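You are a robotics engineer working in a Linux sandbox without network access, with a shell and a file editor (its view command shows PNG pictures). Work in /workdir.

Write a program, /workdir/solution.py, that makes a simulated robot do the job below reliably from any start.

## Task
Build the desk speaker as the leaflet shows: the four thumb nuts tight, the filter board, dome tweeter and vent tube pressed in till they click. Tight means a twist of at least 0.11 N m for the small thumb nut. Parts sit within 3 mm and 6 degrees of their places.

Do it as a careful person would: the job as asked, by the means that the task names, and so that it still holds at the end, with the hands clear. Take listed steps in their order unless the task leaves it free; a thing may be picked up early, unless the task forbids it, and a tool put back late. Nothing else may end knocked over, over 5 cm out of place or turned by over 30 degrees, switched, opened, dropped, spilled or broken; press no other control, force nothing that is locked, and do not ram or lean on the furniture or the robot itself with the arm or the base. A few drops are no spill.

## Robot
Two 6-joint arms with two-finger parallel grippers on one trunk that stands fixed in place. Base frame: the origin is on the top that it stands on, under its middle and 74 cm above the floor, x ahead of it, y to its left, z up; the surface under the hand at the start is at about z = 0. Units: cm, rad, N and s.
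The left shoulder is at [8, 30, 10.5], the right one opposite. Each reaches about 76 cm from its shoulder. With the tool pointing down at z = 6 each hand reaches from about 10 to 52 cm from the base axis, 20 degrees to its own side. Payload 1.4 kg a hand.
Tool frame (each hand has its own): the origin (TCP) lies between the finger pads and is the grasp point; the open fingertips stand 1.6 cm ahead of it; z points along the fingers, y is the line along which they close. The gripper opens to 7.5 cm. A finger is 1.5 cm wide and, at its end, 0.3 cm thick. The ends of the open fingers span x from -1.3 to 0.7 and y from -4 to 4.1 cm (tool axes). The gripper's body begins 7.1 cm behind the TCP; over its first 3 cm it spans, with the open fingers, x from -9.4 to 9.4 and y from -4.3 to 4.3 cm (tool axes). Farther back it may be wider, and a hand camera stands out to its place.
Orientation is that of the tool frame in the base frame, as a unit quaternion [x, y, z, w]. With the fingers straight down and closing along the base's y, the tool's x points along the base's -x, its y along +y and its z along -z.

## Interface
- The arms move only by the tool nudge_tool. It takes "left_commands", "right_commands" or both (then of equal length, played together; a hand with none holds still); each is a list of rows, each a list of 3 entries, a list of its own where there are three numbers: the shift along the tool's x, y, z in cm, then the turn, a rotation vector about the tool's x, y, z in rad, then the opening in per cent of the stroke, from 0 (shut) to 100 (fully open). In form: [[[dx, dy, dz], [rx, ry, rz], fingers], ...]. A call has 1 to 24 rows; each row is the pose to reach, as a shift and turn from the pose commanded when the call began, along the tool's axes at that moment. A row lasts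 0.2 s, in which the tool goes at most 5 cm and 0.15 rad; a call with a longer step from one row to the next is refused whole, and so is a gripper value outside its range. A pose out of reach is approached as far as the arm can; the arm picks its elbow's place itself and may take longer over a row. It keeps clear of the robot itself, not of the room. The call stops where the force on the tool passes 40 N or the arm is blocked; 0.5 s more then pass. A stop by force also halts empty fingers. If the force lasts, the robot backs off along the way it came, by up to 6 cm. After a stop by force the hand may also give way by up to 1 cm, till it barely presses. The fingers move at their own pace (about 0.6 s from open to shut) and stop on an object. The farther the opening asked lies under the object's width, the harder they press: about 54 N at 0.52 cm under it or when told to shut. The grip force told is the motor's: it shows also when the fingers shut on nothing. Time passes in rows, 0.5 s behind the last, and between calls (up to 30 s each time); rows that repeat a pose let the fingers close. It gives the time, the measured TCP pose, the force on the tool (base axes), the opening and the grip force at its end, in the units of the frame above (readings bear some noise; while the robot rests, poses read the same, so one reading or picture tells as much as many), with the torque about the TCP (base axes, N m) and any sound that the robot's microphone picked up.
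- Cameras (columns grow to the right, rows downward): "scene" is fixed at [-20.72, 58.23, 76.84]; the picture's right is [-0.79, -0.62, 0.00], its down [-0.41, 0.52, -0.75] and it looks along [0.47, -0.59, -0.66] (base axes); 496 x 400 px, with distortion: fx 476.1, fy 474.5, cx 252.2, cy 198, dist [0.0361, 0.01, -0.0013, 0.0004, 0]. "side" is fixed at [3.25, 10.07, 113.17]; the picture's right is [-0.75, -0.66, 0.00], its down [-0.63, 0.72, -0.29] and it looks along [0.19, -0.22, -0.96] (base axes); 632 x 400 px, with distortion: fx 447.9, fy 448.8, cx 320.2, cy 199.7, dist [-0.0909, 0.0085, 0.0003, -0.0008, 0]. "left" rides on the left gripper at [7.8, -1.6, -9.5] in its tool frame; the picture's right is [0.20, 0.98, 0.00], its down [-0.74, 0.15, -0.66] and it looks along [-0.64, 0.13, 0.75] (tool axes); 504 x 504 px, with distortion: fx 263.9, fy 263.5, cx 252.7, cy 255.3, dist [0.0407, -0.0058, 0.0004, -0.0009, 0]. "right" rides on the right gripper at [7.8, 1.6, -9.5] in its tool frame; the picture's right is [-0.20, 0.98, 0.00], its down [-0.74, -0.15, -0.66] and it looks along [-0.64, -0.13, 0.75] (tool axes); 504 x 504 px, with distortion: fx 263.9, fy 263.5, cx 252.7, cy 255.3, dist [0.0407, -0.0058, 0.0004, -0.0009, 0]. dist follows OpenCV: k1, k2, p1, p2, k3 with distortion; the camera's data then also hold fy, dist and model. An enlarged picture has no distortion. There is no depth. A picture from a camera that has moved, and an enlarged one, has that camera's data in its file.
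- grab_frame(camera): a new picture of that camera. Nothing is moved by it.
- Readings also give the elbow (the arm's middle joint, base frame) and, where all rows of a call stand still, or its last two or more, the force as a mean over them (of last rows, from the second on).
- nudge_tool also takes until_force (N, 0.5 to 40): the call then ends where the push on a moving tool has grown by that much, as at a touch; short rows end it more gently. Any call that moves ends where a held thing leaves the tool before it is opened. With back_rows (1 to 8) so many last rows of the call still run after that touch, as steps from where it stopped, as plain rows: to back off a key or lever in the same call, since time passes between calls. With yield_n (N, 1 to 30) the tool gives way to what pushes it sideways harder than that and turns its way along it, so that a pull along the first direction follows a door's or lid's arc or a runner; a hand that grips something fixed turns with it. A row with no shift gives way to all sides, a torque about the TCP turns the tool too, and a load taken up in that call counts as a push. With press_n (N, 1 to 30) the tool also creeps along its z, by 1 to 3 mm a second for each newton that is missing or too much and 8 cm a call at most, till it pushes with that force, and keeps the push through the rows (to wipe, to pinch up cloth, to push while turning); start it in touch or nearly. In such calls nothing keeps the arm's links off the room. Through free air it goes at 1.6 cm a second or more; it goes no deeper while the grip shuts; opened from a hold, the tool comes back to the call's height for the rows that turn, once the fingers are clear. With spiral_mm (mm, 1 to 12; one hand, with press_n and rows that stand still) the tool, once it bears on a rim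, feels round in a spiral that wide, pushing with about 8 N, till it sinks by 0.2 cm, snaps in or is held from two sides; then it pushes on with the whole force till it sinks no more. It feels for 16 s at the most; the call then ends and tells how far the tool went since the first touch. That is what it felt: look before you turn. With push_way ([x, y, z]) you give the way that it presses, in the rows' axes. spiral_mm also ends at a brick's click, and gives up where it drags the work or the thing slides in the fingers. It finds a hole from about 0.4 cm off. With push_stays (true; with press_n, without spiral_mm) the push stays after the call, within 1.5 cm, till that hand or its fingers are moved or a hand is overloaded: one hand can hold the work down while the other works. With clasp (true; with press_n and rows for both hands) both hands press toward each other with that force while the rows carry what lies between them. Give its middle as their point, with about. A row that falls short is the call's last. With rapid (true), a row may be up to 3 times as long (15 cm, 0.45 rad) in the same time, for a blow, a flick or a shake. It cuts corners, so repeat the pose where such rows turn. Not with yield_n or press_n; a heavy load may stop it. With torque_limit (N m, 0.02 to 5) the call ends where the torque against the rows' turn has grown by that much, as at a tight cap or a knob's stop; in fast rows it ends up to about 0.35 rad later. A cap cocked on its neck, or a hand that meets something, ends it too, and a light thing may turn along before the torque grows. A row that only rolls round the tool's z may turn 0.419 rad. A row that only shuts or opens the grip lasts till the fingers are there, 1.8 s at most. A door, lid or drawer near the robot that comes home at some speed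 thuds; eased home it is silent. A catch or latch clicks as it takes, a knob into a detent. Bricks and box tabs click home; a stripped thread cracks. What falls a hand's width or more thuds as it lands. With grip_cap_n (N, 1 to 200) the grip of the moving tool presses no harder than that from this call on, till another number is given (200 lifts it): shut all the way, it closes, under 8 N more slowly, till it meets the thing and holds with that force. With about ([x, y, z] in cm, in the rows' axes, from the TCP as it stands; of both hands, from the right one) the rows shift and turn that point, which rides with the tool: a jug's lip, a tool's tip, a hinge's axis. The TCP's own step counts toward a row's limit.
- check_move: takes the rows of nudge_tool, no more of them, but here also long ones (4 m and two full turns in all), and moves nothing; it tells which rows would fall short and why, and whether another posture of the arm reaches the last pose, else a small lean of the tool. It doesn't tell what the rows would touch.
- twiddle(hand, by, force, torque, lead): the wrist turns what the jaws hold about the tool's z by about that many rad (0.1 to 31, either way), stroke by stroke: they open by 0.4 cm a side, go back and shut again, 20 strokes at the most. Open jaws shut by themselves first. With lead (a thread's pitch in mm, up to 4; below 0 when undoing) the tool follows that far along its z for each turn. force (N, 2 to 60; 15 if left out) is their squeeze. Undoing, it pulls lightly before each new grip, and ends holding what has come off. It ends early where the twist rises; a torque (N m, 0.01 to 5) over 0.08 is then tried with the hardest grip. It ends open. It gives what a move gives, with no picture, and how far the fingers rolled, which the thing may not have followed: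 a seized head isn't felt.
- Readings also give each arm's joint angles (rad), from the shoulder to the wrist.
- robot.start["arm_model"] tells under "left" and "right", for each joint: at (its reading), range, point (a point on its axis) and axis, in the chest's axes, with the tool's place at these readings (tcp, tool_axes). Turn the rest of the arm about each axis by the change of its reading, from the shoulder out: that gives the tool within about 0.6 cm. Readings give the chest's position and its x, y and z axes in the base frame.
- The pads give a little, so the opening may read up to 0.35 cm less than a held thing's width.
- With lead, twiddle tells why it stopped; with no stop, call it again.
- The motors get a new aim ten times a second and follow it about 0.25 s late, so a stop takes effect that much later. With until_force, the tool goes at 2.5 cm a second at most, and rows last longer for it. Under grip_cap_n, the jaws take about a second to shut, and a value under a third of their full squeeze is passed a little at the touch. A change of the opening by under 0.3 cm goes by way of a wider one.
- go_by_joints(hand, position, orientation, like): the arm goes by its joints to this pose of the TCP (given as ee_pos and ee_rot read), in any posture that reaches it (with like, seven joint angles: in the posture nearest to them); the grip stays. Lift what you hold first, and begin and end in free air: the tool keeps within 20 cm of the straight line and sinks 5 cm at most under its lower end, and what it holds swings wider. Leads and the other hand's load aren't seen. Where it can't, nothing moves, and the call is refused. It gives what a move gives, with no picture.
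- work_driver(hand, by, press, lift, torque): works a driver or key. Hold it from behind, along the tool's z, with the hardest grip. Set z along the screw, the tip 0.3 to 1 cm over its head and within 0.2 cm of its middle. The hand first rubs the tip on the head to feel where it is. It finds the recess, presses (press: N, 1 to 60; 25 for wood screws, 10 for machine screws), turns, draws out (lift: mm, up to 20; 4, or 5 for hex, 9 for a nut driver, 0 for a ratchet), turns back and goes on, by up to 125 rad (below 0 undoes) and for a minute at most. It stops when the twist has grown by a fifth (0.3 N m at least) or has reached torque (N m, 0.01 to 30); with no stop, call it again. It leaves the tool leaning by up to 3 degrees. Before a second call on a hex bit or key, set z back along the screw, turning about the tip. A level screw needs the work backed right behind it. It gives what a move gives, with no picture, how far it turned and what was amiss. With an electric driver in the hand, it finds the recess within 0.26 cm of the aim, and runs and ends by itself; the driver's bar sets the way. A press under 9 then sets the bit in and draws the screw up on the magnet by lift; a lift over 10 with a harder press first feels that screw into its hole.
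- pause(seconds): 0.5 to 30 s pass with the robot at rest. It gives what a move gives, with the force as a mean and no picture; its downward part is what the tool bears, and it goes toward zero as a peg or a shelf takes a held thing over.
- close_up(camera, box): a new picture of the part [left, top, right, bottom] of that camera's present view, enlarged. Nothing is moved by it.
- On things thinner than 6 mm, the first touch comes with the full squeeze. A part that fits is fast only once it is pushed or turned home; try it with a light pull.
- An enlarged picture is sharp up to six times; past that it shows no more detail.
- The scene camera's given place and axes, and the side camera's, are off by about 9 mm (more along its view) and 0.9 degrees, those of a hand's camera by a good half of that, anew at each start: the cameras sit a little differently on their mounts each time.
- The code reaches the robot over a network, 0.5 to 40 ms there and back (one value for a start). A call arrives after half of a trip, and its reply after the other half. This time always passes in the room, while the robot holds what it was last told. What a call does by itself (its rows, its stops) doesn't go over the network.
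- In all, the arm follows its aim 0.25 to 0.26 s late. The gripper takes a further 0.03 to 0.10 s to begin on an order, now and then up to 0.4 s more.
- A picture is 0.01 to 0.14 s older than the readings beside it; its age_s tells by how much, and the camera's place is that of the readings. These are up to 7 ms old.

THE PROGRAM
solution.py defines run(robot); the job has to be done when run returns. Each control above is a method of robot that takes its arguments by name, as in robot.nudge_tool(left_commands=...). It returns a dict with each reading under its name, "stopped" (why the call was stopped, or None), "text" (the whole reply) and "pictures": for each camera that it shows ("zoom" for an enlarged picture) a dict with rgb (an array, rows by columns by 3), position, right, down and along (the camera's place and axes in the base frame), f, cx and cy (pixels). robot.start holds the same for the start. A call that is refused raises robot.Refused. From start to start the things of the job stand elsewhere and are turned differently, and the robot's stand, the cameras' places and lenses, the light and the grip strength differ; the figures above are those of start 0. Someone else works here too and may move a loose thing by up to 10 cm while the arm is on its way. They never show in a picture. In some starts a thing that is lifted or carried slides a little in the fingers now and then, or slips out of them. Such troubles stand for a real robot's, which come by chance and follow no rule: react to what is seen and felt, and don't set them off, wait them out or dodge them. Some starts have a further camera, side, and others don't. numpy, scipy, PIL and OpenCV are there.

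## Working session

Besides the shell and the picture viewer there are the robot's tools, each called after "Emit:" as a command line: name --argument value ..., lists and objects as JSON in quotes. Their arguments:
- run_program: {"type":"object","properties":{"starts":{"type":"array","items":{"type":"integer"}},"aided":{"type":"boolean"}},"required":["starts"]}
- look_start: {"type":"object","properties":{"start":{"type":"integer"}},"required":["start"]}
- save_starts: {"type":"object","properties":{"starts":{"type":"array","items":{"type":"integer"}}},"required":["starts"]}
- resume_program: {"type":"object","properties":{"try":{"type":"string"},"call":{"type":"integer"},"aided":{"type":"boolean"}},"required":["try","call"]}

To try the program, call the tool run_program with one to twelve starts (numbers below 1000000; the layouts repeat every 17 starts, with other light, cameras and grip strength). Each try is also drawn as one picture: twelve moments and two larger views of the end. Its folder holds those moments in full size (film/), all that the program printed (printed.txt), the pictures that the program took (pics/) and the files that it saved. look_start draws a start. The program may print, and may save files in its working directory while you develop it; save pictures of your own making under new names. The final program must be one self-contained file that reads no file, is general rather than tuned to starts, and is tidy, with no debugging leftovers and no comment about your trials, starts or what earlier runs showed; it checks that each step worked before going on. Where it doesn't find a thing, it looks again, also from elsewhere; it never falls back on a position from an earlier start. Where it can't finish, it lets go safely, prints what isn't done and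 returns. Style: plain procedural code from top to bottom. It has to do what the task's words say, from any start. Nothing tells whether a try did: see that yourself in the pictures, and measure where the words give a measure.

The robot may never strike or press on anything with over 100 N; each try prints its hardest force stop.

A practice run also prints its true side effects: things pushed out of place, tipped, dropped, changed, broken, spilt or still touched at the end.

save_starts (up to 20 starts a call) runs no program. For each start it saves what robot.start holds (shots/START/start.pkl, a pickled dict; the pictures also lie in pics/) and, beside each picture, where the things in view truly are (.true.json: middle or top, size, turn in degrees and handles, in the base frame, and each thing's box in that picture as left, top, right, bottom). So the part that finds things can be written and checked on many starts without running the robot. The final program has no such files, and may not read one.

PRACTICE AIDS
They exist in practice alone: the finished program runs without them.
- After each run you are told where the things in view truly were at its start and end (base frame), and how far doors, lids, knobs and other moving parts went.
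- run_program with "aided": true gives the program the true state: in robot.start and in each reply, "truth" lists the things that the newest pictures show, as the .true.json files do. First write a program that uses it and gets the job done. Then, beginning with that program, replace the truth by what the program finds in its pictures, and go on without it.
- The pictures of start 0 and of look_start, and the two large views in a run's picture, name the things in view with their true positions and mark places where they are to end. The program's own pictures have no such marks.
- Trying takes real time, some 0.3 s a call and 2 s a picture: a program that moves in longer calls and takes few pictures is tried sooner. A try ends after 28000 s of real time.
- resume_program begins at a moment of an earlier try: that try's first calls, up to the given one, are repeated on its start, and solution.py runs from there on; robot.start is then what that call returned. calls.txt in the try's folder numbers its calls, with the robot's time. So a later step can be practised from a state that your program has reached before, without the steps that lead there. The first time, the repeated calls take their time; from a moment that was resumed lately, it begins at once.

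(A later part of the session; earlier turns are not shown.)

```bash
cd /workdir; cat src/0head.py src/1arm.py src/2shapes.py
```

```text
"""Builds the desk speaker: finds the parts with the hand cameras, then fits them in the leaflet's order."""
from itertools import islice

import cv2
import numpy as np
from scipy.ndimage import gaussian_filter1d, median_filter, minimum_filter1d
from scipy.spatial import ConvexHull
from scipy.spatial.transform import Rotation

W = {}  # All that is known of the robot and the bench during a run.


# ---------------------------------------------------------------- poses

def rx(a):
    return np.array([[1, 0, 0], [0, np.cos(a), -np.sin(a)], [0, np.sin(a), np.cos(a)]])


def ry(a):
    return np.array([[np.cos(a), 0, np.sin(a)], [0, 1, 0], [-np.sin(a), 0, np.cos(a)]])


def rz(a):
    return np.array([[np.cos(a), -np.sin(a), 0], [np.sin(a), np.cos(a), 0], [0, 0, 1]])


def pose(R, p=0):
    T = np.eye(4)
    T[:3, :3], T[:3, 3] = R, p
    return T


def at(x, y, z, yaw=0):
    return pose(rz(yaw), (x, y, z))


def inv(T):
    return pose(T[:3, :3].T, -T[:3, :3].T @ T[:3, 3])


def apply(T, points):
    return np.asarray(points) @ T[:3, :3].T + T[:3, 3]


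def twist(x):
    return pose(cv2.Rodrigues(np.array(x[3:], float))[0], x[:3])


def untwist(T):
    return np.r_[T[:3, 3], Rotation.from_matrix(T[:3, :3]).as_rotvec()]


def adjoint(T):
    R, (x, y, z) = T[:3, :3], T[:3, 3]
    A = np.zeros((6, 6))
    A[:3, :3], A[3:, 3:], A[:3, 3:] = R, R, np.array([[0, -z, y], [z, 0, -x], [-y, x, 0]]) @ R
    return A


def upright(T, z):
    return at(T[0, 3], T[1, 3], z, np.arctan2(T[1, 0] - T[0, 1], T[0, 0] + T[1, 1]))
# ---------------------------------------------------------------- the arms

HANDS = ("left", "right")
BASE = {"left": np.array([6.0, 30.0, 10.5]), "right": np.array([6.0, -30.0, 10.5])}
SIGN = {"left": np.array([-1.0, 1, 1, 1, 1, 1]), "right": np.array([1.0, 1, 1, 1, -1, -1])}
LOW = np.array([-2.583, -1.536, 0.42, -1.536, 0.035, -2.059])
HIGH = np.array([3.019, 2.059, 3.054, 1.536, 3.107, 2.059])
LINKS = np.array([(0, 0, 0), (2, 0, 0), (0, 0, 26.405), (24.5, 0, 6.0), (0, 0, -7.4), (0, 0, 0)])
AXES = np.eye(3)[[2, 1, 1, 1, 0, 2]]
ZERO = np.array([0, 0, 1, 1, 1, 0]) * np.pi / 2
DOWN = np.diag([-1.0, 1.0, -1.0])
FLANGE = pose(DOWN, (-4.4, 0, -16.63))


def chain(hand, q, errors=None):
    """Frames of the arm's foot, of its six joints and of the tool, each shifted and turned by its error."""
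    steps = [pose(turn(angle), link) for turn, angle, link in zip((rz, ry, ry, ry, rx, rz), SIGN[hand] * (q - ZERO), LINKS)]
    frames = [np.eye(4)]
    for k, step in enumerate([at(*BASE[hand]), *steps, FLANGE]):
        frames.append(frames[-1] @ step if errors is None else frames[-1] @ step @ twist(errors[k]))
    return np.array(frames[1:])


def joint_angles(hand, T):
    """Angles that bring the tool of a faultless arm to a pose; out of reach the elbow comes out straight."""
    wrist = T @ inv(FLANGE)
    x, y, z = wrist[:3, 3] - BASE[hand]
    yaw = np.arctan2(y, x)
    M = rz(-yaw) @ wrist[:3, :3]
    pitch = np.arctan2(M[0, 2], M[2, 2])
    out, up = np.hypot(x, y) - 2 + 7.4 * np.sin(pitch), z + 7.4 * np.cos(pitch)
    upper, fore = 26.405, np.hypot(24.5, 6.0)
    bend = np.arccos(np.clip((out ** 2 + up ** 2 - upper ** 2 - fore ** 2) / (2 * upper * fore), -1, 1))
    shoulder = np.arctan2(out, up) - np.arctan2(fore * np.sin(bend), upper + fore * np.cos(bend))
    elbow = bend + np.arctan2(6.0, 24.5)
    turns = [yaw, shoulder, elbow - np.pi / 2, pitch + np.pi / 2 - shoulder - elbow, -np.arcsin(np.clip(M[1, 2], -1, 1)), np.arctan2(M[1, 0], M[1, 1])]
    return SIGN[hand] * turns + ZERO


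def joint_room(q):
    return min((q - LOW).min(), (HIGH - q).min())


def camera_mount(hand):
    s = 1 if hand == "left" else -1
    axes = np.array([[0.2025 * s, -0.7385, -0.6431], [0.9792, 0.1528 * s, 0.1329 * s], [0, -0.6567, 0.7542]])
    return twist(untwist(pose(axes, (7.8, -1.62 * s, -9.48))))
# ---------------------------------------------------------------- shapes

# Colours as (lightness, red - green, blue - green) of the logarithms, with their spreads.
COLOURS = {
    "mat": ((-0.07, -0.205, -0.18), (0.3, 0.033, 0.033)),
    "oak": ((0.1, 0.21, -0.5), (0.45, 0.08, 0.12)),
    "walnut": ((-0.45, 0.28, -0.28), (0.42, 0.09, 0.09)),
    "pale": ((0.25, 0.19, -0.34), (0.38, 0.06, 0.08)),
    "ply": ((0.35, 0.13, -0.21), (0.38, 0.065, 0.085)),
    "black": ((-0.65, -0.01, -0.02), (0.4, 0.05, 0.055)),
    "hole": ((-1.1, 0.3, -0.35), (0.5, 0.2, 0.22)),
    "grey": ((0.1, -0.01, 0.01), (0.3, 0.035, 0.035)),
    "slate": ((-0.35, -0.04, -0.01), (0.42, 0.045, 0.055)),
    "green": ((-0.48, -0.5, -0.32), (0.3, 0.14, 0.09)),
    "blue": ((-0.2, -0.42, 0.48), (0.3, 0.12, 0.14)),
    "copper": ((-0.5, 0.46, -0.72), (0.42, 0.14, 0.35)),
    "yellow": ((0.0, 0.15, -0.82), (0.3, 0.06, 0.14)),
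    "brass": ((-0.3, 0.18, -1.0), (0.45, 0.1, 0.22)),
    "steel": ((0.15, 0.0, -0.03), (0.38, 0.05, 0.07)),
}
COLOUR_NAMES = list(COLOURS)
SIDES = (-1, 1)
CORNERS = [(a, b) for a in SIDES for b in SIDES]


def solid(points, colour, hole=False):
    """A convex piece; a hole is cut out of the pieces listed before it."""
    points = np.array(points, float)
    hull = ConvexHull(points)
    planes = hull.equations
    face, k = np.nonzero(hull.neighbors > np.arange(len(planes))[:, None])
    other = hull.neighbors[face, k]
    bent = np.sum(planes[face, :3] * planes[other, :3], 1) < 0.9999
    face, k, other = face[bent], k[bent], other[bent]
    return dict(points=points, ends=np.c_[hull.simplices[face, (k + 1) % 3], hull.simplices[face, (k + 2) % 3]],
                faces=np.stack([planes[face, :3], planes[other, :3]], 1), colour=COLOUR_NAMES.index(colour), hole=hole,
                planes=planes[np.unique(np.round(planes, 4) + 0.0, axis=0, return_index=True)[1]])


def box(xs, ys, zs, colour):
    return solid([(x, y, z) for x in xs for y in ys for z in zs], colour)


def circle(radius):
    sides = 32 if radius > 0.77 else 16
    angles = np.arange(sides) * 2 * np.pi / sides
    return np.c_[np.cos(angles), np.sin(angles)] * (1 + np.pi ** 2 / sides ** 2 / 3)


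def lathe(x, y, profile, colour, hole=False):
    """A round piece from its (radius, height) profile."""
    ring = circle(max(r for r, z in profile))
    return solid([(x + r * c, y + r * s, z) for r, z in profile for c, s in ring], colour, hole)


def bore(x, y, radius, zs, colour):
    return lathe(x, y, [(radius, z) for z in zs], colour, True)


def shape(*solids, turned=False):
    first = np.cumsum([0] + [len(s["points"]) for s in solids])
    points = np.vstack([s["points"] for s in solids])
    middle = (points.min(0) + points.max(0)) / 2
    return dict(points=points, ends=np.vstack([s["ends"] + n for s, n in zip(solids, first)]),
                faces=np.vstack([s["faces"] for s in solids]), planes=np.vstack([s["planes"] for s in solids]).astype(np.float32),
                starts=np.cumsum([0] + [len(s["planes"]) for s in solids])[:-1],
                colour=np.array([s["colour"] for s in solids]), hole=np.array([s["hole"] for s in solids]),
                lids=np.concatenate([s["hole"] & (np.abs(s["planes"][:, 2]) > 0.999) for s in solids]),
                turned=turned, middle=middle, radius=np.linalg.norm(points - middle, axis=1).max())


def cabinet_shape():
    pieces = [box((-11.5, 11.5), (-7, 7), (0, 1.2), "oak"), lathe(-4.6, 0, [(0.52, 1.2), (0.52, 2.4), (0.32, 3.2)], "pale")]
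    for k in SIDES:
        pieces += [box((-9.1, 9.1), (7 * k, 5.8 * k), (1.2, 7.2), "oak"), box((11.5 * k, 10.3 * k), (-4.6, 4.6), (1.2, 7.2), "oak"),
                   box((6.2 + 2.02 * k, 6.2 + 2.35 * k), (-3.15, 3.15), (1.2, 1.58), "hole"),
                   box((4.18, 8.22), (2.82 * k, 3.15 * k), (1.2, 1.58), "hole")]
    for a, b in CORNERS:
        pieces += [box((11.5 * a, 9.1 * a), (7 * b, 4.6 * b), (1.2, 7.2), "walnut"), bore(10.3 * a, 5.8 * b, 0.41, (5.3, 7.2), "hole"),
                   box((1.8 + 0.48 * a, 1.8 + 1.08 * a), (5.2 * b, 5.8 * b), (1.2, 6.95), "pale")]
    return shape(*pieces)


def brace_pieces(z):
    windows = [[(x, 2.6 * k + 1.52 * c, z + 2.6 + 1.52 * s) for x in (-0.45, 0.45) for c, s in circle(1.52)] for k in SIDES]
    return [box((-0.45, 0.45), (-5.75, 5.75), (z, z + 5.9), "ply")] + [solid(window, "ply", True) for window in windows]


def gripper_shape(hand, gap):
    half, side = gap / 2, 1 if hand == "right" else -1
    pieces = [box((0.68, -4), (side * (-half - 2.5), side * (3.3 - half)), (-6.2, -6.65), "black"),
              box((-0.6, -9.4), (-4.2, 4.2), (-7.1, -14), "black")]
    for k in SIDES:
        tip, knee, root = ([(x, k * (half + y), z) for x in (0.68, back) for y in (inner, outer)] for z, back, inner, outer in FINGER)
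        pieces += [solid(tip + knee, "black"), solid(knee + root, "black"),
                   box((0.68, -6.6), (k * (half + 0.52), k * (half + 2.5)), (-5.09, -5.9), "black")]
    return shape(*pieces)


# Sections of a finger: tool z, its back edge, and its inner and outer face beyond half the opening.
FINGER = ((1.6, -0.4, -0.045, 0.33), (-0.87, -2.69, 0.107, 0.736), (-5.09, -6.6, 0.368, 2.495))
HOLDER = [box((-2.5, -0.54), (-7.5, 7.5), (0, 1.75), "pale"), box((0.54, 8.5), (-7.5, 7.5), (0, 1.75), "pale"),
          box((-0.54, 0.54), (-7.5, 7.5), (0, 0.6), "pale")] + [bore(6, 1.8 * n, 0.42, (0.6, 1.75), "hole") for n in (-3, -1, 1, 3)]
SHAPES = {
    "mat": shape(box((-300, 300), (-300, 300), (-1, 0), "mat")),
    "cabinet": cabinet_shape(),
    "baffle": shape(box((-11.5, 11.5), (-7, 7), (0, 1.2), "oak"), bore(-4.6, 0, 4.04, (0, 1.2), "oak"),
                    bore(6.2, 2.7, 1.72, (0, 1.2), "oak"), bore(6.2, -3.4, 1.52, (0, 1.2), "oak"),
                    *[bore(10.3 * a, 5.8 * b, 0.42, (0, 1.2), "hole") for a, b in CORNERS],
                    *[lathe(-4.6 + 3.32 * a, 3.32 * b, [(0.225, 1.2), (0.225, 2.6)], "steel") for a, b in CORNERS]),
    "holder": shape(*HOLDER, *brace_pieces(0.6)),
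    "empty holder": shape(*HOLDER),
    "brace": shape(*brace_pieces(0)),
    "driver": shape(lathe(0, 0, [(3, 0), (3, 2)], "black"), lathe(0, 0, [(2.5, 2), (3.9, 3.62)], "black"),
                    lathe(0, 0, [(5.5, 3.62), (5.5, 4.02)], "black"), lathe(0, 0, [(1.1, 2.8), (3.245, 4.02)], "yellow", True),
                    lathe(0, 0, [(1.12, 2.8), (1.12, 5.6), (0.97, 6.15), (0.56, 6.57), (0.1, 6.72)], "copper"), turned=True),
    "board": shape(box((-2, 2), (-2.8, 2.8), (0, 0.6), "green"), box((-1.39, 1.39), (-2.29, -0.9), (0.6, 2.6), "blue"),
                   lathe(0, 1.1, [(1.4, 0.6), (1.4, 0.8)], "black"), lathe(0, 1.1, [(1.26, 0.8), (1.26, 2.4)], "copper"),
                   lathe(0, 1.1, [(1.4, 2.4), (1.4, 2.6)], "black")),
    "ring": shape(lathe(0, 0, [(2.6, 0), (2.7, 0.1), (2.7, 2.1), (2.6, 2.2)], "grey"), bore(0, 0, 0.6, (0, 2.2), "slate"), turned=True),
    "tweeter": shape(lathe(0, 0, [(1.7, 0), (1.7, 1.8)], "black"), lathe(0, 0, [(2.6, 1.8), (2.6, 2.6), (2.5, 2.7)], "black"),
                     lathe(0, 0, [(1.2, 2.1), (2, 2.7)], "black", True), lathe(0, 0, [(1.08, 2.1), (0.78, 2.35), (0.3, 2.5)], "slate"), turned=True),
    "tube": shape(lathe(0, 0, [(1.5, 0), (1.5, 3.6)], "slate"), lathe(0, 0, [(2, 3.6), (2, 4.4), (1.9, 4.5)], "slate"),
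                  lathe(0, 0, [(1.26, 3.98), (1.59, 4.5)], "slate", True), bore(0, 0, 1.26, (0, 4.03), "slate"), turned=True),
    "nut": shape(lathe(0, 0, [(0.555, 0), (0.555, 0.52)], "brass"),
                 lathe(0, 0, [(0.82, 0.52), (0.886, 0.585), (0.886, 1.335), (0.82, 1.4)], "brass"), bore(0, 0, 0.3, (0, 1.4), "brass"), turned=True),
    "dowel": shape(lathe(0, 0, [(0.285, 0), (0.39, 0.105), (0.39, 2.895), (0.285, 3)], "walnut"), turned=True),
}
# The leaflet's stand, from the middle of its front edge; it leans back.
LEAFLET = shape(solid([(x, y, z) for x, z in ((-0.5, 0), (11.5, 27), (14, 27), (20, 0)) for y in (-22, 22)], "steel"))
# The mast between the arms, and what rides on the frame of each joint.
MAST = shape(lathe(0, 0, [(4.5, 0), (4.5, 10)], "slate"), lathe(0, 0, [(2.5, 10), (2.5, 40)], "slate"))
LIMBS = (shape(box((-4, 4), (-10, 10), (-10.5, -9.5), "black"), lathe(0, 0, [(4.5, -9.5), (4.5, 4)], "black")),
         shape(box((-4, 4), (-4, 4), (-4, 30), "steel")), shape(box((-4, 28), (-3.5, 3.5), (-1, 9.5), "steel")),
         shape(box((-4, 4), (-4, 4), (-11, 3.5), "black")), shape(box((-4, 4), (-4, 4), (-5, 3), "black")))
```

```bash
cd /workdir; cat src/3est.py src/4fit.py
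```

```text
# ---------------------------------------------------------------- one Kalman filter for the arms' faults and the things' poses

ARM_STATES = 72
SLACK, OFFSET, SAG, PLAY, MOUNT = (np.arange(42 + 6 * k, 48 + 6 * k) for k in range(5))
SLACK_SPREAD = np.array([0.04] * 3 + [0.0018] * 3)
ARM_SPREAD = np.r_[[0.2] * 3, [0.012] * 3, np.tile([0.1] * 3 + [0.006] * 3, 6), SLACK_SPREAD,
                   [0.045] * 6, [0.01] * 6, [0.003] * 6, 0.3, 0.3, 0.6, [0.007] * 3]
FIT_NOISE = np.diag(np.square([0.012] * 3 + [0.0012] * 3))
LINK_MASSES = np.array([0, 0.6, 1.0, 0.6, 0.5, 0.9])


def true_chain(hand, q):
    """Where the arm's frames really are at these joint readings, and how their errors depend on the arm's states."""
    frames = chain(hand, q)
    centres = (frames[1:-1, :3, 3] + frames[2:, :3, 3]) / 2
    E = np.eye(48, ARM_STATES)
    for k, frame in enumerate(frames[1:-1]):
        lever, axis = LINK_MASSES[k:] @ (centres[k:] - frame[:3, 3]), frame[:3, :3] @ AXES[k]
        torque = (axis[1] * lever[0] - axis[0] * lever[1]) / 40
        E[6 * k + 9:6 * k + 12, [OFFSET[k], SAG[k], PLAY[k]]] = np.outer(AXES[k], (SIGN[hand][k], torque, W[hand]["play"][k]))
    return chain(hand, q, (E @ W["x"][W[hand]["states"]]).reshape(8, 6)), E


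def true_tool(hand, q):
    """Where the tool really is at these joint readings, and how that depends on the state."""
    frames, E = true_chain(hand, q)
    back, J = inv(frames[-1]), np.zeros((6, len(W["x"])))
    J[:, W[hand]["states"]] = np.hstack([adjoint(back @ frame) for frame in frames]) @ E
    return frames[-1], J


def readings_for(hand, T):
    """The joint readings at which the tool really is at this pose."""
    aim = T
    for _ in range(4):
        q = joint_angles(hand, aim) - W["x"][W[hand]["states"][OFFSET]]
        aim = aim @ inv(true_chain(hand, q)[0][-1]) @ T
    return q


def placed(thing):
    """Pose of a hand, camera or thing in the base frame, and how that depends on the state."""
    if thing is None:
        return np.eye(4), np.zeros((6, len(W["x"])))
    if "q" in thing:
        return true_tool(thing["hand"], thing["q"])
    (T, J), slot = placed(thing["on"]), thing["slot"]
    offset = thing["T"] @ twist(W["x"][slot])
    J = adjoint(inv(offset)) @ J
    J[:, slot] += np.eye(6)
    return T @ offset, J


def where(thing):
    return placed(thing)[0]


def relative(viewer, thing):
    """Pose of a thing as seen from another, how that depends on the state, and its covariance."""
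    (V, by_viewer), (T, by_thing) = placed(viewer), placed(thing)
    J = by_thing - adjoint(inv(T) @ V) @ by_viewer
    return inv(V) @ T, J, J @ W["P"] @ J.T + FIT_NOISE


def put(thing, on, T, spread):
    """Forgets a thing's pose and starts from this one, given in the frame of what it is on."""
    if "slot" not in thing:
        thing["slot"] = np.arange(6) + len(W["x"])
        W["x"], W["P"] = np.pad(W["x"], (0, 6)), np.pad(W["P"], (0, 6))
    slot = thing["slot"]
    W["x"][slot], W["P"][slot], W["P"][:, slot] = 0, 0, 0
    thing.update(on=on, T=T)
    loosen(thing, spread)


def loosen(thing, spread):
    W["P"][np.ix_(thing["slot"], thing["slot"])] += np.diag(np.square(spread)) if np.ndim(spread) == 1 else spread


def fuse(camera, thing, T, information):
    """Iterated update with a fitted pose and the information of its edges."""
    x, P = W["x"], W["P"]
    for _ in range(3):
        expected, J, S = relative(camera, thing)
        W["x"] = x + P @ J.T @ np.linalg.solve(S, untwist(inv(expected) @ T) + J @ (W["x"] - x))
    P = P - P @ J.T @ np.linalg.solve(np.eye(6) + information @ S, information) @ J @ P
    W["P"] = (P + P.T) / 2


def read_arms(reply):
    for hand in HANDS:
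        arm = W[hand]
        q = np.delete(np.array(reply[hand + "_joint angles"], float), 2)
        frames = chain(hand, q)
        J = np.array([np.cross(s * frame[:3, :3] @ axis, frames[-1, :3, 3] - frame[:3, 3]) for frame, axis, s in zip(frames[1:], AXES, SIGN[hand])])
        q = q + J @ np.linalg.solve(J.T @ J + 100 * np.eye(3), reply[hand + "_ee_pos"] - frames[-1, :3, 3])
        moved, slack = q - arm.get("q", q), arm["states"][SLACK]
        kept = np.exp(-np.linalg.norm(moved) / 0.4)
        W["x"][slack] *= kept
        W["P"][slack] *= kept
        W["P"][:, slack] *= kept
        W["P"][slack, slack] += (1 - kept ** 2) * SLACK_SPREAD ** 2
        gap = reply[hand + "_finger_gap"]
        arm.update(q=q, play=np.clip(arm["play"] + moved * SIGN[hand] / 0.004, -1, 1), gap=gap)
        if abs(gap - arm.get("drawn", -1)) > 0.01:
            arm.update(shape=gripper_shape(hand, gap), drawn=gap)


def begin(robot):
    W.clear()
    W.update(robot=robot, x=np.zeros(2 * ARM_STATES), P=np.diag(np.tile(ARM_SPREAD, 2) ** 2), rng=np.random.default_rng(0),
             working=None, clicks=0, disturbed=False, views=[], unseen=np.ones(len(CELLS)), cameras={})
    for k, hand in enumerate(HANDS):
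        W[hand] = dict(hand=hand, kind="gripper", states=np.arange(ARM_STATES) + k * ARM_STATES, play=np.zeros(6), opening=7.5, load=None)
        W["cameras"][hand] = dict(name=hand, on=W[hand], T=camera_mount(hand), slot=W[hand]["states"][MOUNT])
    for name, picture in robot.start["pictures"].items():
        if name not in HANDS:
            W["cameras"][name] = dict(name=name)
            axes = np.array([picture["right"], picture["down"], picture["along"]]).T
            put(W["cameras"][name], None, twist(untwist(pose(axes, picture["position"]))), [0.6, 0.6, 1.2, 0.012, 0.012, 0.012])
        W["cameras"][name].update(balance=np.array([4.8, 0, 0]), trust=1e-4, focal=picture["f"], centre=(picture["cx"], picture["cy"]),
                                  size=np.array(picture["rgb"].shape[1::-1]))
    W["things"] = [dict(kind=kind, shape=SHAPES[kind], state="missing", failed=[]) for kind in PARTS]
    call("pause", seconds=0.5)
    for hand in HANDS:
        W[hand]["aimed"] = chain(hand, W[hand]["q"])[-1]
# ---------------------------------------------------------------- fitting a shape to a picture

def cast(scene, rays):
    """Depth, colour and index of what the camera's rays meet first; scene lists (shape, pose in the camera)."""
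    depth, colour, which = np.full(len(rays), 1e4), np.zeros(len(rays), int), np.full(len(rays), -1)
    unit = rays / np.linalg.norm(rays, axis=1)[:, None]
    for n, (body, T) in enumerate(scene):
        centre = apply(T, body["middle"])
        near = np.nonzero(centre @ centre - np.maximum(unit @ centre, 0) ** 2 < body["radius"] ** 2)[0]
        if not len(near):
            continue
        normals = body["planes"][:, :3]
        slope = (rays[near] @ T[:3, :3]).astype(np.float32) @ normals.T + np.float32(1e-9)
        t = -(normals @ inv(T)[:3, 3] + body["planes"][:, 3]).astype(np.float32) / slope
        enter = np.maximum.reduceat(np.where(slope < 0, t, -1e4), body["starts"], axis=1)
        leave = np.minimum.reduceat(np.where(slope > 0, t, 1e4), body["starts"], axis=1)
        tint = np.tile(body["colour"], (len(near), 1))
        for h in np.nonzero(body["hole"])[0]:
            first, last = enter[:, h:h + 1], leave[:, h:h + 1]
            inside = (first < last) & (enter[:, :h] > first - 0.01) & (enter[:, :h] < last) & ~body["hole"][:h]
            enter[:, :h] = np.where(inside, last + 0.005, enter[:, :h])
            tint[:, :h][inside] = body["colour"][h]
        enter[(enter >= leave) | (enter < 0) | body["hole"]] = 1e4
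        nearest = np.arange(len(near)), enter.argmin(1)
        front = enter[nearest] < depth[near]
        depth[near[front]], colour[near[front]], which[near[front]] = enter[nearest][front], tint[nearest][front], n
    return depth, colour, which


def tones(rgb):
    v = np.log(np.asarray(rgb, np.float32) + 8)
    return np.stack([v.mean(-1), v[..., 0] - v[..., 1], v[..., 2] - v[..., 1]], -1)


def likeness(image, colour):
    mean, spread = np.array(COLOURS[colour], np.float32)
    return 1 / (1 + np.sum(((image - mean) / spread) ** 2, -1) / 6) ** 3


def colour_map(view, colour):
    if colour not in view["maps"]:
        view["maps"][colour] = likeness(view["image"], colour)
    return view["maps"][colour]


def lookup(image, uv):
    return cv2.remap(image, np.ascontiguousarray(uv, np.float32), None, cv2.INTER_LINEAR)


def project(view, points):
    return points[..., :2] / np.maximum(points[..., 2:], 0.1) * view["focal"] + view["centre"]


def rays_of(view, uv):
    return np.c_[(uv - view["centre"]) / view["focal"], np.ones(len(uv))]


def in_view(view, uv, margin):
    return np.all((uv > margin) & (uv < view["size"] - 1 - margin), -1)


def flow(view, T, points):
    """Motion of the body's points in the picture for a small shift and turn of the body in its own axes."""
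    p = apply(T, points)
    J = np.zeros((len(p), 2, 3))
    J[:, [0, 1], [0, 1]], J[:, :, 2] = view["focal"] / p[:, 2:], -view["focal"] * p[:, :2] / p[:, 2:] ** 2
    J = J @ T[:3, :3]
    return np.concatenate([J, np.cross(points[:, None], J)], 2)


def outline(view, body, T, others, count):
    """Points on the visible edges of a body, their normals in the picture and the colours at both sides."""
    a, b = body["points"][body["ends"][:, 0]], body["points"][body["ends"][:, 1]]
    facing = np.einsum("ijk,ik->ij", body["faces"], inv(T)[:3, 3] - a) > 0
    edge = (facing[:, 0] != facing[:, 1]) | (np.sum(body["faces"][:, 0] * body["faces"][:, 1], 1) < 0.8)
    edge &= (apply(T, a)[:, 2] > 1) & (apply(T, b)[:, 2] > 1)
    a, b = a[edge], b[edge]
    along = project(view, apply(T, b)) - project(view, apply(T, a))
    length = np.minimum(np.linalg.norm(along, axis=1), 1200) + 1e-6
    marks = np.arange(0.5, length.sum(), max(2.0, length.sum() / count))
    k = np.searchsorted(np.cumsum(length), marks)
    points = a[k] + ((np.cumsum(length)[k] - marks) / length[k])[:, None] * (b - a)[k]
    z, uv = apply(T, points)[:, 2], project(view, apply(T, points))
    normal = along[k, ::-1] * [1, -1] / (np.linalg.norm(along[k], axis=1)[:, None] + 1e-9)
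    scene = [(body, T)] + others
    keep = np.nonzero(in_view(view, uv, 5))[0]
    keep = keep[cast(scene, rays_of(view, uv[keep]))[0] > z[keep] - 0.06]
    beside = np.vstack([uv[keep] - 2 * normal[keep], uv[keep] + 2 * normal[keep]])
    depth, colour, which = (v.reshape(2, -1) for v in cast(scene, rays_of(view, beside)))
    z, step = z[keep], 2 * z[keep] / view["focal"][0]
    shows = (colour[0] != colour[1]) | (np.abs(np.sum(z / depth, 0) - 2) * z > 0.5 * step)
    good = shows & np.any(which == 0, 0) & np.all((which == 0) | (depth > z - 3 * step), 0)
    return points[keep[good]], uv[keep[good]], normal[keep[good]], colour[:, good]


def colour_scores(view, body, T, others, shifts, reach):
    """How well the colours at both sides of the edges agree, for each small change of the pose."""
    points, uv, normal, _ = outline(view, body, T, others, 500)
    if len(uv) < 8:
        return np.full(len(shifts), -4.0)
    probes = np.vstack([uv - reach * normal, uv + reach * normal])
    colours = cast([(body, T)] + others, rays_of(view, probes))[1]
    J = np.tile(flow(view, T, points), (2, 1, 1)).astype(np.float32)
    places = probes.astype(np.float32) + np.einsum("nia,ka->kni", J, shifts.astype(np.float32), optimize=True)
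    scores = [np.log(0.03 + lookup(colour_map(view, COLOUR_NAMES[c]), places[:, colours == c])).sum(1) for c in np.unique(colours)]
    return sum(scores) / len(probes)


def blur_of(view, body, T, cov):
    """By how many pixels the body may be off."""
    J = flow(view, T, body["middle"] + np.vstack([np.eye(3), -np.eye(3)]) * body["radius"] * 0.3)
    return np.sqrt(np.median(np.einsum("nia,ab,nib->n", J, cov, J)))


def search(view, body, T, cov, others):
    """Coarse pose, by drawing poses ever closer round those whose colours agree best."""
    x, spread, weights = np.zeros(6), cov, np.linspace(1, 0.05, 25) ** 2
    scale = view["focal"][0] / max(apply(T, body["middle"])[2], 3)
    for turn in range(6):
        shifts = W["rng"].standard_normal((1500 if turn < 2 else 500, 6)) @ np.linalg.cholesky(spread).T
        reach = np.clip(0.4 * blur_of(view, body, T, spread), 2, max(2, min(0.45, body["radius"] / 6) * scale))
        draws = x + shifts
        scores = 60 * colour_scores(view, body, T @ twist(x), others, shifts, reach) - 0.5 * np.sum(draws @ np.linalg.inv(cov) * draws, 1)
        best = draws[np.argsort(-scores)[:25]]
        x, spread = weights @ best / weights.sum(), 0.8 * np.cov(best.T, aweights=weights) + 0.12 * spread
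    return T @ twist(x)


def edge_candidates(view, uv, normal, colours):
    """Offsets along each normal where an edge shows, and how much it looks like the expected one."""
    line = uv[:, None] + np.arange(-13, 14)[None, :, None] * normal[:, None]
    rgb = sum(lookup(view["smooth"], line + k * normal[:, None, ::-1] * [1, -1]) for k in (-1, 0, 1)) / 3
    profile, change = tones(rgb) - view["balance"], rgb[:, 4:-2] - rgb[:, 2:-4]
    step = np.sqrt(change.mean(2) ** 2 + 2 * (change[..., 0] - change[..., 1]) ** 2 + (change[..., 2] - change[..., 1]) ** 2)
    power = 1 / (1 + (0.08 * (rgb[:, 3:-3].mean(2) + 25) / (step + 1e-6)) ** 2)
    for side, beside in zip(colours, (profile[:, :-6], profile[:, 6:])):
        for c in np.unique(side):
            power[side == c] *= 0.1 + likeness(beside[side == c], COLOUR_NAMES[c]) ** 0.5
    before, middle, after = step[:, :-2], step[:, 1:-1], step[:, 2:]
    peak = (middle >= before) & (middle > after)
    offsets = np.arange(-9, 10) + 0.5 * (before - after) / np.minimum(before - 2 * middle + after, -1e-6)
    return np.where(peak, offsets, 99), power[:, 1:-1] * peak


def refine(view, body, T, prior, cov, others):
    """Gauss-Newton fit of the edges. Returns the pose, its information and the share of the edges found."""
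    belief = np.linalg.inv(cov)
    for span in (9, 5, 3, 2):
        points, uv, normal, colours = outline(view, body, T, others, 1600)
        if len(uv) < 8:
            return T, np.zeros((6, 6)), 0.0
        offsets, power = edge_candidates(view, uv, normal, colours)
        J = np.einsum("ni,nia->na", normal, flow(view, T, points)) * [1, 1, 1, 1, 1, not body["turned"]]
        x, gap = np.zeros(6), untwist(inv(prior) @ T)
        for width in np.geomspace(span, span / 2, 4):
            error = offsets - (J @ x)[:, None]
            weight = power / (1 + (error / width) ** 2) ** 2
            chosen = np.arange(len(uv)), weight.argmax(1)
            w = weight[chosen] * min(1, 40 / (weight[chosen].sum() + 1e-9)) / max(0.7, width / 2) ** 2
            information = (J.T * w) @ J
            x = x + np.linalg.solve(information + belief, J.T @ (w * error[chosen]) - belief @ (gap + x))
        T = T @ twist(x)
    return T, information, float(np.mean(weight[chosen] > 0.12))


def agreement(view, body, T, others):
    """The share of a body that is in sight, how many pixels that is, and the share of them in the body's colours."""
    corners = apply(T, body["points"])
    if corners[:, 2].max() < 2:
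        return 0, 0, 0
    corners = project(view, corners[corners[:, 2] > 1])
    low, high = np.clip(corners.min(0), -300, 800), np.clip(corners.max(0), -300, 800)
    uv = np.stack(np.meshgrid(*np.linspace(low, high, 24).T), -1).reshape(-1, 2)
    uv = uv[cast([(body, T)], rays_of(view, uv))[2] == 0]
    _, colours, which = cast([(body, T)] + others, rays_of(view, uv))
    seen = (which == 0) & in_view(view, uv, 2)
    if not seen.any():
        return 0, 0, 0
    pixels, colours, matches = lookup(view["image"], uv[None, seen])[0], colours[seen], 0
    for c in np.unique(colours):
        matches += np.sum(likeness(pixels[colours == c], COLOUR_NAMES[c]) > np.maximum(0.04, likeness(pixels[colours == c], "mat")))
    return seen.mean(), seen.sum() * np.prod(high - low) / 23 ** 2, matches / seen.sum()
```

```bash
cd /workdir; cat src/5see.py
```

```text
# ---------------------------------------------------------------- looking at things and finding them

PARTS = ["cabinet", "baffle", "holder", "driver", "brace", "ring", "tweeter", "tube", "board"] + ["nut"] * 4 + ["dowel"] * 4
LANDMARKS = ("cabinet", "baffle", "holder", "driver")
# The colour that gives a thing away: its name, the size of the patch and how high that lies.
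MARKS = {"cabinet": ("oak", 12, 4), "baffle": ("oak", 11, 2), "holder": ("pale", 8, 1.8), "driver": ("yellow", 5, 4), "brace": ("ply", 4, 1),
         "ring": ("grey", 4, 2), "tweeter": ("black", 4, 2.3), "tube": ("slate", 3, 3), "board": ("blue", 1.8, 2), "nut": ("brass", 1.5, 1),
         "dowel": ("walnut", 0.8, 1.5)}
# How often a thing looks the same in one turn about its z; 0 for round things.
SYMMETRY = {"cabinet": 1, "baffle": 1, "holder": 1, "driver": 4, "brace": 2, "board": 1, "ring": 0, "tweeter": 0, "tube": 0, "nut": 0, "dowel": 0}
GRID_X, GRID_Y = np.arange(-25.0, 100), np.arange(-85.0, 100)
CELLS = np.stack(np.meshgrid(GRID_X, GRID_Y, [0.0], indexing="ij"), -1).reshape(-1, 3)


def known(*states):
    return [thing for thing in W["things"] if thing["state"] in (states or ("loose", "held", "fitted"))]


def one(kind):
    return next(thing for thing in W["things"] if thing["kind"] == kind)


def work():
    """The piece of the speaker that shows best from above."""
    return one("baffle") if one("baffle")["state"] == "fitted" else one("cabinet")


def limbs(hand):
    return list(zip(LIMBS, true_chain(hand, W[hand]["q"])[0][[0, 2, 3, 4, 5]]))


def scene_of(view, skip=None):
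    back = inv(where(view["camera"]))
    bodies = [(SHAPES["mat"], np.eye(4)), (MAST, np.eye(4))] + limbs("left") + limbs("right")
    bodies += [(thing["shape"], where(thing)) for thing in [W["left"], W["right"]] + known() if thing is not skip]
    return [(body, back @ T) for body, T in bodies]


def develop(name, picture):
    """Takes out a picture's distortion and colour cast; the green mat is the reference."""
    camera, rgb = W["cameras"][name], picture["rgb"]
    focal, centre = np.array([picture["f"], picture.get("fy", picture["f"])]), np.array([picture["cx"], picture["cy"]])
    if picture.get("dist") is not None:
        K = np.array([[focal[0], 0, centre[0]], [0, focal[1], centre[1]], [0, 0, 1]])
        maps = cv2.initUndistortRectifyMap(K, np.array(picture["dist"], float), None, K, rgb.shape[1::-1], cv2.CV_32FC1)
        rgb = cv2.remap(rgb, *maps, cv2.INTER_LINEAR, borderMode=cv2.BORDER_REPLICATE)
    smooth = cv2.GaussianBlur(rgb.astype(np.float32), (0, 0), 0.7)
    image = tones(smooth)
    green = image[(np.abs(image[..., 1] + 0.205) < 0.11) & (np.abs(image[..., 2] + 0.18) < 0.1)]
    weight = len(green) / image[..., 0].size * min(1, 264 / focal[0]) ** 2
    if len(green) > 200:
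        camera["balance"] += (np.median(green, 0) - COLOURS["mat"][0] - camera["balance"]) * weight / (weight + camera["trust"])
        camera["trust"] = min(1.0, camera["trust"] + weight)
    return dict(camera=camera, smooth=smooth, image=(image - camera["balance"]).astype(np.float32), balance=camera["balance"].copy(),
                pic=DEV["pics"],  #DEV
                focal=focal, centre=centre, size=np.array(rgb.shape[1::-1]), maps={})


def snap(name, points=None):
    """A new picture from a camera, enlarged round these points of the base frame if there are any."""
    if points is None:
        return develop(name, call("grab_frame", camera=name)["pictures"][name])
    camera = W["cameras"][name]
    uv, size = project(camera, apply(inv(where(camera)), points)), camera["size"]
    half = np.clip(np.ptp(uv, axis=0).max() / 2 + 12, 45, size.min() / 2 - 1)
    middle = np.clip((uv.min(0) + uv.max(0)) / 2, half, size - half - 1)
    return develop(name, call("close_up", camera=name, box=np.r_[middle - half, middle + half].tolist())["pictures"]["zoom"])


def around(thing, margin):
    """Corners of a box round a thing."""
    points = apply(where(thing), thing["shape"]["points"])
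    return np.stack(np.meshgrid(*np.c_[points.min(0) - margin, points.max(0) + margin]), -1).reshape(-1, 3)


def bolt_turn(view, T, others):
    """How far the driver is turned from a pose, by the light that comes through its four bolt holes; None if they don't show."""
    angles = np.radians(np.arange(45, 405, 0.25))
    points = apply(T, np.c_[4.7 * np.cos(angles), 4.7 * np.sin(angles), np.full(len(angles), 3.82)])
    uv = project(view, points)
    depth, _, which = cast([(SHAPES["driver"], T)] + others, rays_of(view, uv))
    clear = minimum_filter1d((which == 0) & (depth > points[:, 2] - 0.6) & in_view(view, uv, 3), 21, mode="wrap")
    ring = lookup(view["image"], uv[None])[0]
    light = (ring - median_filter(ring, (101, 1), mode="wrap")) * (1, 2, 2)
    light = np.where(light[:, 0] > -0.03, np.minimum(np.linalg.norm(light, axis=1), 0.35), 0) * clear
    folded = gaussian_filter1d(light.reshape(4, -1).sum(0), 5, mode="wrap")
    peak = folded.argmax()
    folded = np.roll(folded, 180 - peak) - np.median(folded)
    note("bolts", peak / 4, folded[180], np.delete(folded, np.s_[150:211]).max(), view["focal"][0] / points[0, 2])  #DEV
    if view["focal"][0] < 7 * points[0, 2] or folded[180] < max(0.15, 1.5 * np.delete(folded, np.s_[150:211]).max()):
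        return None
    offset = np.average(np.arange(-20, 21), weights=np.maximum(folded[160:201] - 0.3 * folded[180], 0))
    return np.radians(((peak + offset) / 4 + 45) % 90 - 45)


def best_fit(view, thing, others, T, cov, enough, gate):
    """Share of the edges found, pose, information and share of right colours of the best fit near a pose."""
    body, best = thing["shape"], (0, T, None, 0)
    blur = blur_of(view, body, T, cov)
    for attempt in range(3 if blur > 4 else 2):
        start = search(view, body, T, 2 * cov, others) if blur > 4 or attempt else T
        fitted, information, share = refine(view, body, start, T, cov, others)
        change, colours = untwist(inv(T) @ fitted), agreement(view, body, fitted, others)[2]
        if change @ np.linalg.solve(cov, change) < gate and colours > 0.5 and share > best[0]:
            best = share, fitted, information, colours
        if best[0] > enough + 0.15 * (blur > 8):
            break
    note_fit(view, thing, T, best, blur, cov, others)  #DEV
    return best


def accept(view, thing, fit, others):
    _, T, information, _ = fit
    turn = bolt_turn(view, T, others) if thing["kind"] == "driver" else None
    if turn is not None:
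        note("bolt turn", np.degrees(turn))  #DEV
        loosen(thing, [0, 0, 0, 0, 0, abs(turn) if abs(turn) > 0.025 else 0])
        T, information = T @ at(0, 0, 0, turn), information + np.diag([0, 0, 0, 0, 0, 0.006 ** -2])
    fuse(view["camera"], thing, T, information)


def resting(T, sideways, yaw, height=0.02, lean=0.002):
    """Covariance, in a thing's own axes, of a thing that rests on the bench."""
    A = adjoint(pose(T[:3, :3].T))
    return A @ np.diag(np.square([sideways, sideways, height, lean, lean, yaw])) @ A.T


def sight(view, thing, least=0.4, shifts=(0,)):
    """Fits a thing where it is expected, or shifted by about so many cm.

    True if it is there, False if it plainly isn't, None if the picture can't tell."""
    others, (T, _, cov) = scene_of(view, thing), relative(view["camera"], thing)
    part, pixels, match = agreement(view, thing["shape"], T, others)
    if pixels < 40 or part < 0.25 and pixels < 5000:
        return None
    for shift in shifts if part > 0.5 or pixels > 12000 else shifts[:1]:
        slack, far = resting(where(thing), shift, min(0.3, 0.15 * shift), 0, 0), shift > 0.5
        fit = best_fit(view, thing, others, T, cov + slack, least + 0.1 + 0.1 * far, 20 if far else 45)
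        if fit[0] > least + 0.12 * far and fit[3] > 0.75 * far:
            if shift:
                loosen(one("cabinet") if thing["state"] == "fitted" else thing, slack)
            if far and np.linalg.norm(fit[1][:3, 3] - T[:3, 3]) > 1.2:
                note("MOVED", thing["kind"], untwist(inv(T) @ fit[1]))  #DEV
                W["disturbed"] = True
            accept(view, thing, fit, others)
            return True
    return False if match < 0.35 and part > 0.6 and pixels > 80 else None


def ways_to_rest(kind):
    return [at(0, 0, {"baffle": 0.8, "brace": 0.6}.get(kind, 0))]


def unexplained(view):
    """Mask of the pixels in which nothing known stands before the bench."""
    columns, rows = (np.arange(1.5, n, 4) for n in view["size"])
    which = cast(scene_of(view), rays_of(view, np.stack(np.meshgrid(columns, rows), -1).reshape(-1, 2)))[2]
    return cv2.resize((which == 0).reshape(len(rows), -1).astype(np.float32), tuple(view["size"].tolist()))


def spots_of(view, kind, free):
    """Places on the bench where the picture shows a patch of the thing's colour."""
    colour, size, height = MARKS[kind]
    step, camera = size / 4, where(view["camera"])
    grid = np.stack(np.meshgrid(np.arange(-18, 92, step), np.arange(-75, 90, step), [height], indexing="ij"), -1)[:, :, 0]
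    seen = apply(inv(camera), grid)
    uv = project(view, seen)
    sharp = (seen[..., 2] > 4) & (view["focal"][0] * size > (4 if size < 2 else 14) * seen[..., 2]) & (camera[2, 3] > 0.25 * seen[..., 2])
    patch = np.minimum(1, 3 * lookup(colour_map(view, colour) * (colour_map(view, "mat") < 0.15) * free, uv)) * sharp
    mat = cv2.blur(lookup(colour_map(view, "mat"), uv), (13, 13))
    score, spots = (cv2.blur(patch, (4, 4)) - 0.8 * cv2.blur(patch, (13, 13))) * (mat > 0.08), []
    while len(spots) < 6 and score.max() > 0.22:
        i, j = np.unravel_index(score.argmax(), score.shape)
        spots.append(grid[i, j])
        score[np.linalg.norm(grid - grid[i, j], axis=2) < max(1.1 * size, 2.5)] = 0
    return spots


def discover(view, thing, spot):
    """Tries whether a missing thing lies at a spot, in each way and turn."""
    kind, body, others = thing["kind"], thing["shape"], scene_of(view)
    back, size, trials = inv(where(view["camera"])), MARKS[kind][1], []
    propped = (0.6, 0.05) if kind == "baffle" else ()
    steps = np.linspace(-1, 1, 15) * max(0.6 * size, 1.6)
    shifts = np.stack(np.meshgrid(steps, steps, [0.0]), -1).reshape(-1, 3)
    reach = max(2, min(0.6, body["radius"] / 6) * view["focal"][0] / apply(back, spot)[2])
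    for rest in ways_to_rest(kind):
        folds = 1 if abs(rest[2, 2]) < 0.99 else 0 if body["turned"] else SYMMETRY[kind]
        for yaw in np.arange(0, 2 * np.pi / folds - 0.01, np.pi / 10) if folds else [0]:
            T = at(spot[0], spot[1], 0, yaw) @ rest
            scores = colour_scores(view, body, back @ T, others, np.c_[shifts @ T[:3, :3], 0 * shifts], reach)
            trials.append((scores.max(), at(*shifts[scores.argmax()]) @ T))
    best = (0, None, None)
    for score, T in sorted(trials, key=lambda trial: -trial[0])[:3]:
        put(thing, None, T, resting(T, max(0.1 * size, 0.35), 0.15, *propped))
        expected, _, cov = relative(view["camera"], thing)
        start = search(view, body, expected, resting(T, max(0.1 * size, 0.35), 0.15, *propped) + 0.05 * cov, others)
        fitted, information, share = refine(view, body, start, expected, cov, others)
        part, pixels, match = agreement(view, body, fitted, others)
        note("try", view["camera"]["name"], kind, T[:2, 3], f"score {score:.2f} share {share:.2f} part {part:.2f} px {pixels:.0f} match {match:.2f}")  #DEV
        change = untwist(inv(expected) @ fitted)
        if part > 0.55 and pixels > 50 and match > 0.75 and share > best[0] and change @ np.linalg.solve(cov, change) < 30:
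            best = share, fitted, information
    if best[0] < 0.5:
        return False
    T = inv(back) @ best[1]
    rest = max(ways_to_rest(kind), key=lambda way: way[2, :3] @ T[2, :3])
    T = upright(T @ inv(rest), 0) @ rest
    for other in known():
        if other["kind"] == kind and np.linalg.norm(where(other)[:3, 3] - T[:3, 3]) < 1 + 3 * doubt(view["camera"], other):
            return False
    put(thing, None, T, resting(T, 6, 0.5, *propped))
    fuse(view["camera"], thing, *refine(view, body, best[1], *relative(view["camera"], thing)[::2], others)[:2])
    thing["state"] = "loose"
    note_found(thing)  #DEV
    if kind == "holder" and one("brace")["state"] == "missing":
        thing["shape"], one("brace")["state"] = SHAPES["empty holder"], "loose"
        put(one("brace"), thing, at(0, 0, 0.6), [0.06, 0.4, 0.05, 0.003, 0.02, 0.01])
    return True


def lose(thing):
    note("lost", thing["kind"], where(thing)[:3, 3])  #DEV
    W["unseen"] = np.maximum(W["unseen"], np.where(np.linalg.norm(CELLS - where(thing)[:3, 3], axis=1) < 14, 6, 0.3))
    thing["state"] = "missing"


def doubt(viewer, thing):
    """By how many cm a thing may be off, as seen from a camera or hand."""
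    return np.sqrt(np.trace(relative(viewer, thing)[2][:3, :3]))


def observe(view, kinds=PARTS):
    """Checks the loose things in a picture, looks for the missing ones and notes what it shows of the bench."""
    for thing in [work() if thing["kind"] == "cabinet" else thing for thing in known("loose") if thing["kind"] in kinds]:
        unsure, big = doubt(view["camera"], thing), thing["kind"] in LANDMARKS
        if unsure < 0.7 * thing["shape"]["radius"] and sight(view, thing, 0.45, (0, 4) if big else (0,)) is False and unsure < 1:
            W["disturbed"] |= big
            if thing is not work() or not known("fitted"):
                lose(thing)
    free, back = unexplained(view), inv(where(view["camera"]))
    for kind in dict.fromkeys(thing["kind"] for thing in known("missing") if thing["kind"] in kinds):
        if kind == "brace" and one("holder")["state"] == "missing":
            continue
        for spot in spots_of(view, kind, free):
            thing = next((thing for thing in known("missing") if thing["kind"] == kind), None)
            if thing and lookup(free, project(view, apply(back, spot))[None, None]) > 0.3 and discover(view, thing, spot):
                free = unexplained(view)
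    note_bench(view, free)


def note_bench(view, free):
    """Keeps where a picture shows the mat and where something white, as the wall and the leaflet are."""
    image, camera = view["image"], dict(view["camera"])
    if camera["on"] is not None:
        camera["on"] = dict(hand=camera["name"], q=camera["on"]["q"])
    white = ((image[..., 0] > 0.15) & (np.abs(image[..., 1]) < 0.09) & (np.abs(image[..., 2]) < 0.13)).astype(np.float32)
    mat = (cv2.blur((colour_map(view, "mat") > 0.08).astype(np.float32), (5, 5)) > 0.85).astype(np.float32)
    masks = np.dstack([mat, cv2.blur(white, (15, 15)) > 0.4, free > 0.9]).astype(np.uint8)
    W["views"] = W["views"][:30] + [dict(camera=camera, masks=masks, focal=view["focal"], centre=view["centre"])]
    seen = apply(inv(where(camera)), CELLS)
    scale = view["focal"][0] / np.linalg.norm(seen, axis=1) * (seen[:, 2] > 1) * in_view(view, project(view, seen), 0)
    if camera["on"] is not None:
        W["unseen"] *= 1 - np.interp(scale, (2, 6), (0, 1)) * np.where(masks_at(W["views"][-1], seen)[:, 2], 0.8, 0.3)
    map_bench()


def masks_at(view, seen):
    return lookup(view["masks"], project(view, seen)[None])[0] * (seen[:, 2:] > 1)


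def find_leaflet(white, bare):
    """Pose of the leaflet's stand, whose footprint juts out from the wall; None if the map shows none."""
    offsets, best = np.stack(np.meshgrid(*[np.arange(-30, 31)] * 2, [0], indexing="ij"), -1)[:, :, 0], (1.1, None)
    for yaw in np.radians(np.arange(-105, 106, 3)):
        depth, across, _ = np.moveaxis(offsets @ rz(yaw), -1, 0)
        zones = [(np.abs(depth - middle) <= deep) & (np.abs(across - side) <= wide)
                 for middle, deep, side, wide in ((4.5, 4, 0, 21.5), (-1.5, 2, 0, 21.5), (5.5, 5, 24, 2.5), (5.5, 5, -24, 2.5))]
        inside, before, left, right = (cv2.filter2D(np.float32(white) - bare, -1, zone / zone.sum(), borderType=cv2.BORDER_CONSTANT) for zone in zones)
        score = (inside - before / 2 - (left + right) / 4) * (inside > 0.7) * (before < -0.3) * (np.maximum(left, right) < 0.4) * (left + right < -0.5)
        if score.max() > best[0]:
            best = score.max(), at(*CELLS[score.argmax()], yaw)
    note("leaflet", best[0], best[1] is not None and (best[1][:2, 3], np.degrees(untwist(best[1])[5])))  #DEV
    return best[1]


def map_bench():
    """Works out which cells are bare mat, and how high the white obstacles can be."""
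    votes, height = np.zeros((len(CELLS), 3)), np.full(len(CELLS), 45.0)
    for view in W["views"]:
        back = inv(where(view["camera"]))
        masks = masks_at(view, apply(back, CELLS))
        votes += masks * masks[:, 2:]
        for z in (2, 4, 7, 10, 14, 18, 24, 30):
            height = np.where(masks_at(view, apply(back, CELLS + (0, 0, z)))[:, 0], np.minimum(height, z), height)
    grid = (len(GRID_X), len(GRID_Y))
    W["bare"] = votes[:, 0] > 0.3 * votes[:, 2]
    white = ((votes[:, 1] > 0.45 * votes[:, 2]) & ~W["bare"]).astype(np.uint8).reshape(grid)
    white = cv2.morphologyEx(cv2.morphologyEx(white, cv2.MORPH_OPEN, np.ones((3, 3))), cv2.MORPH_CLOSE, np.ones((15, 15)))
    leaflet = find_leaflet(white, W["bare"].reshape(grid))
    W["fixtures"] = [(MAST, np.eye(4))] + ([] if leaflet is None else [(LEAFLET, leaflet)])
    if leaflet is not None:
        white[np.all(np.abs(apply(inv(leaflet), CELLS) - (8, 0, 0)) < (11, 26, 1), 1).reshape(grid)] = 0
    tall = cv2.morphologyEx((white * (~W["bare"] * height).reshape(grid)).astype(np.float32), cv2.MORPH_OPEN, np.ones((5, 5)))
    W["tall"] = cv2.dilate(tall, np.ones((11, 11)))
    outside, inside = (cv2.distanceTransform(mask.astype(np.uint8), cv2.DIST_L2, 5) for mask in (tall < 5, tall >= 5))
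    W["to tall"] = outside - inside
    W["sighted"] = votes[:, 2] > 0
```

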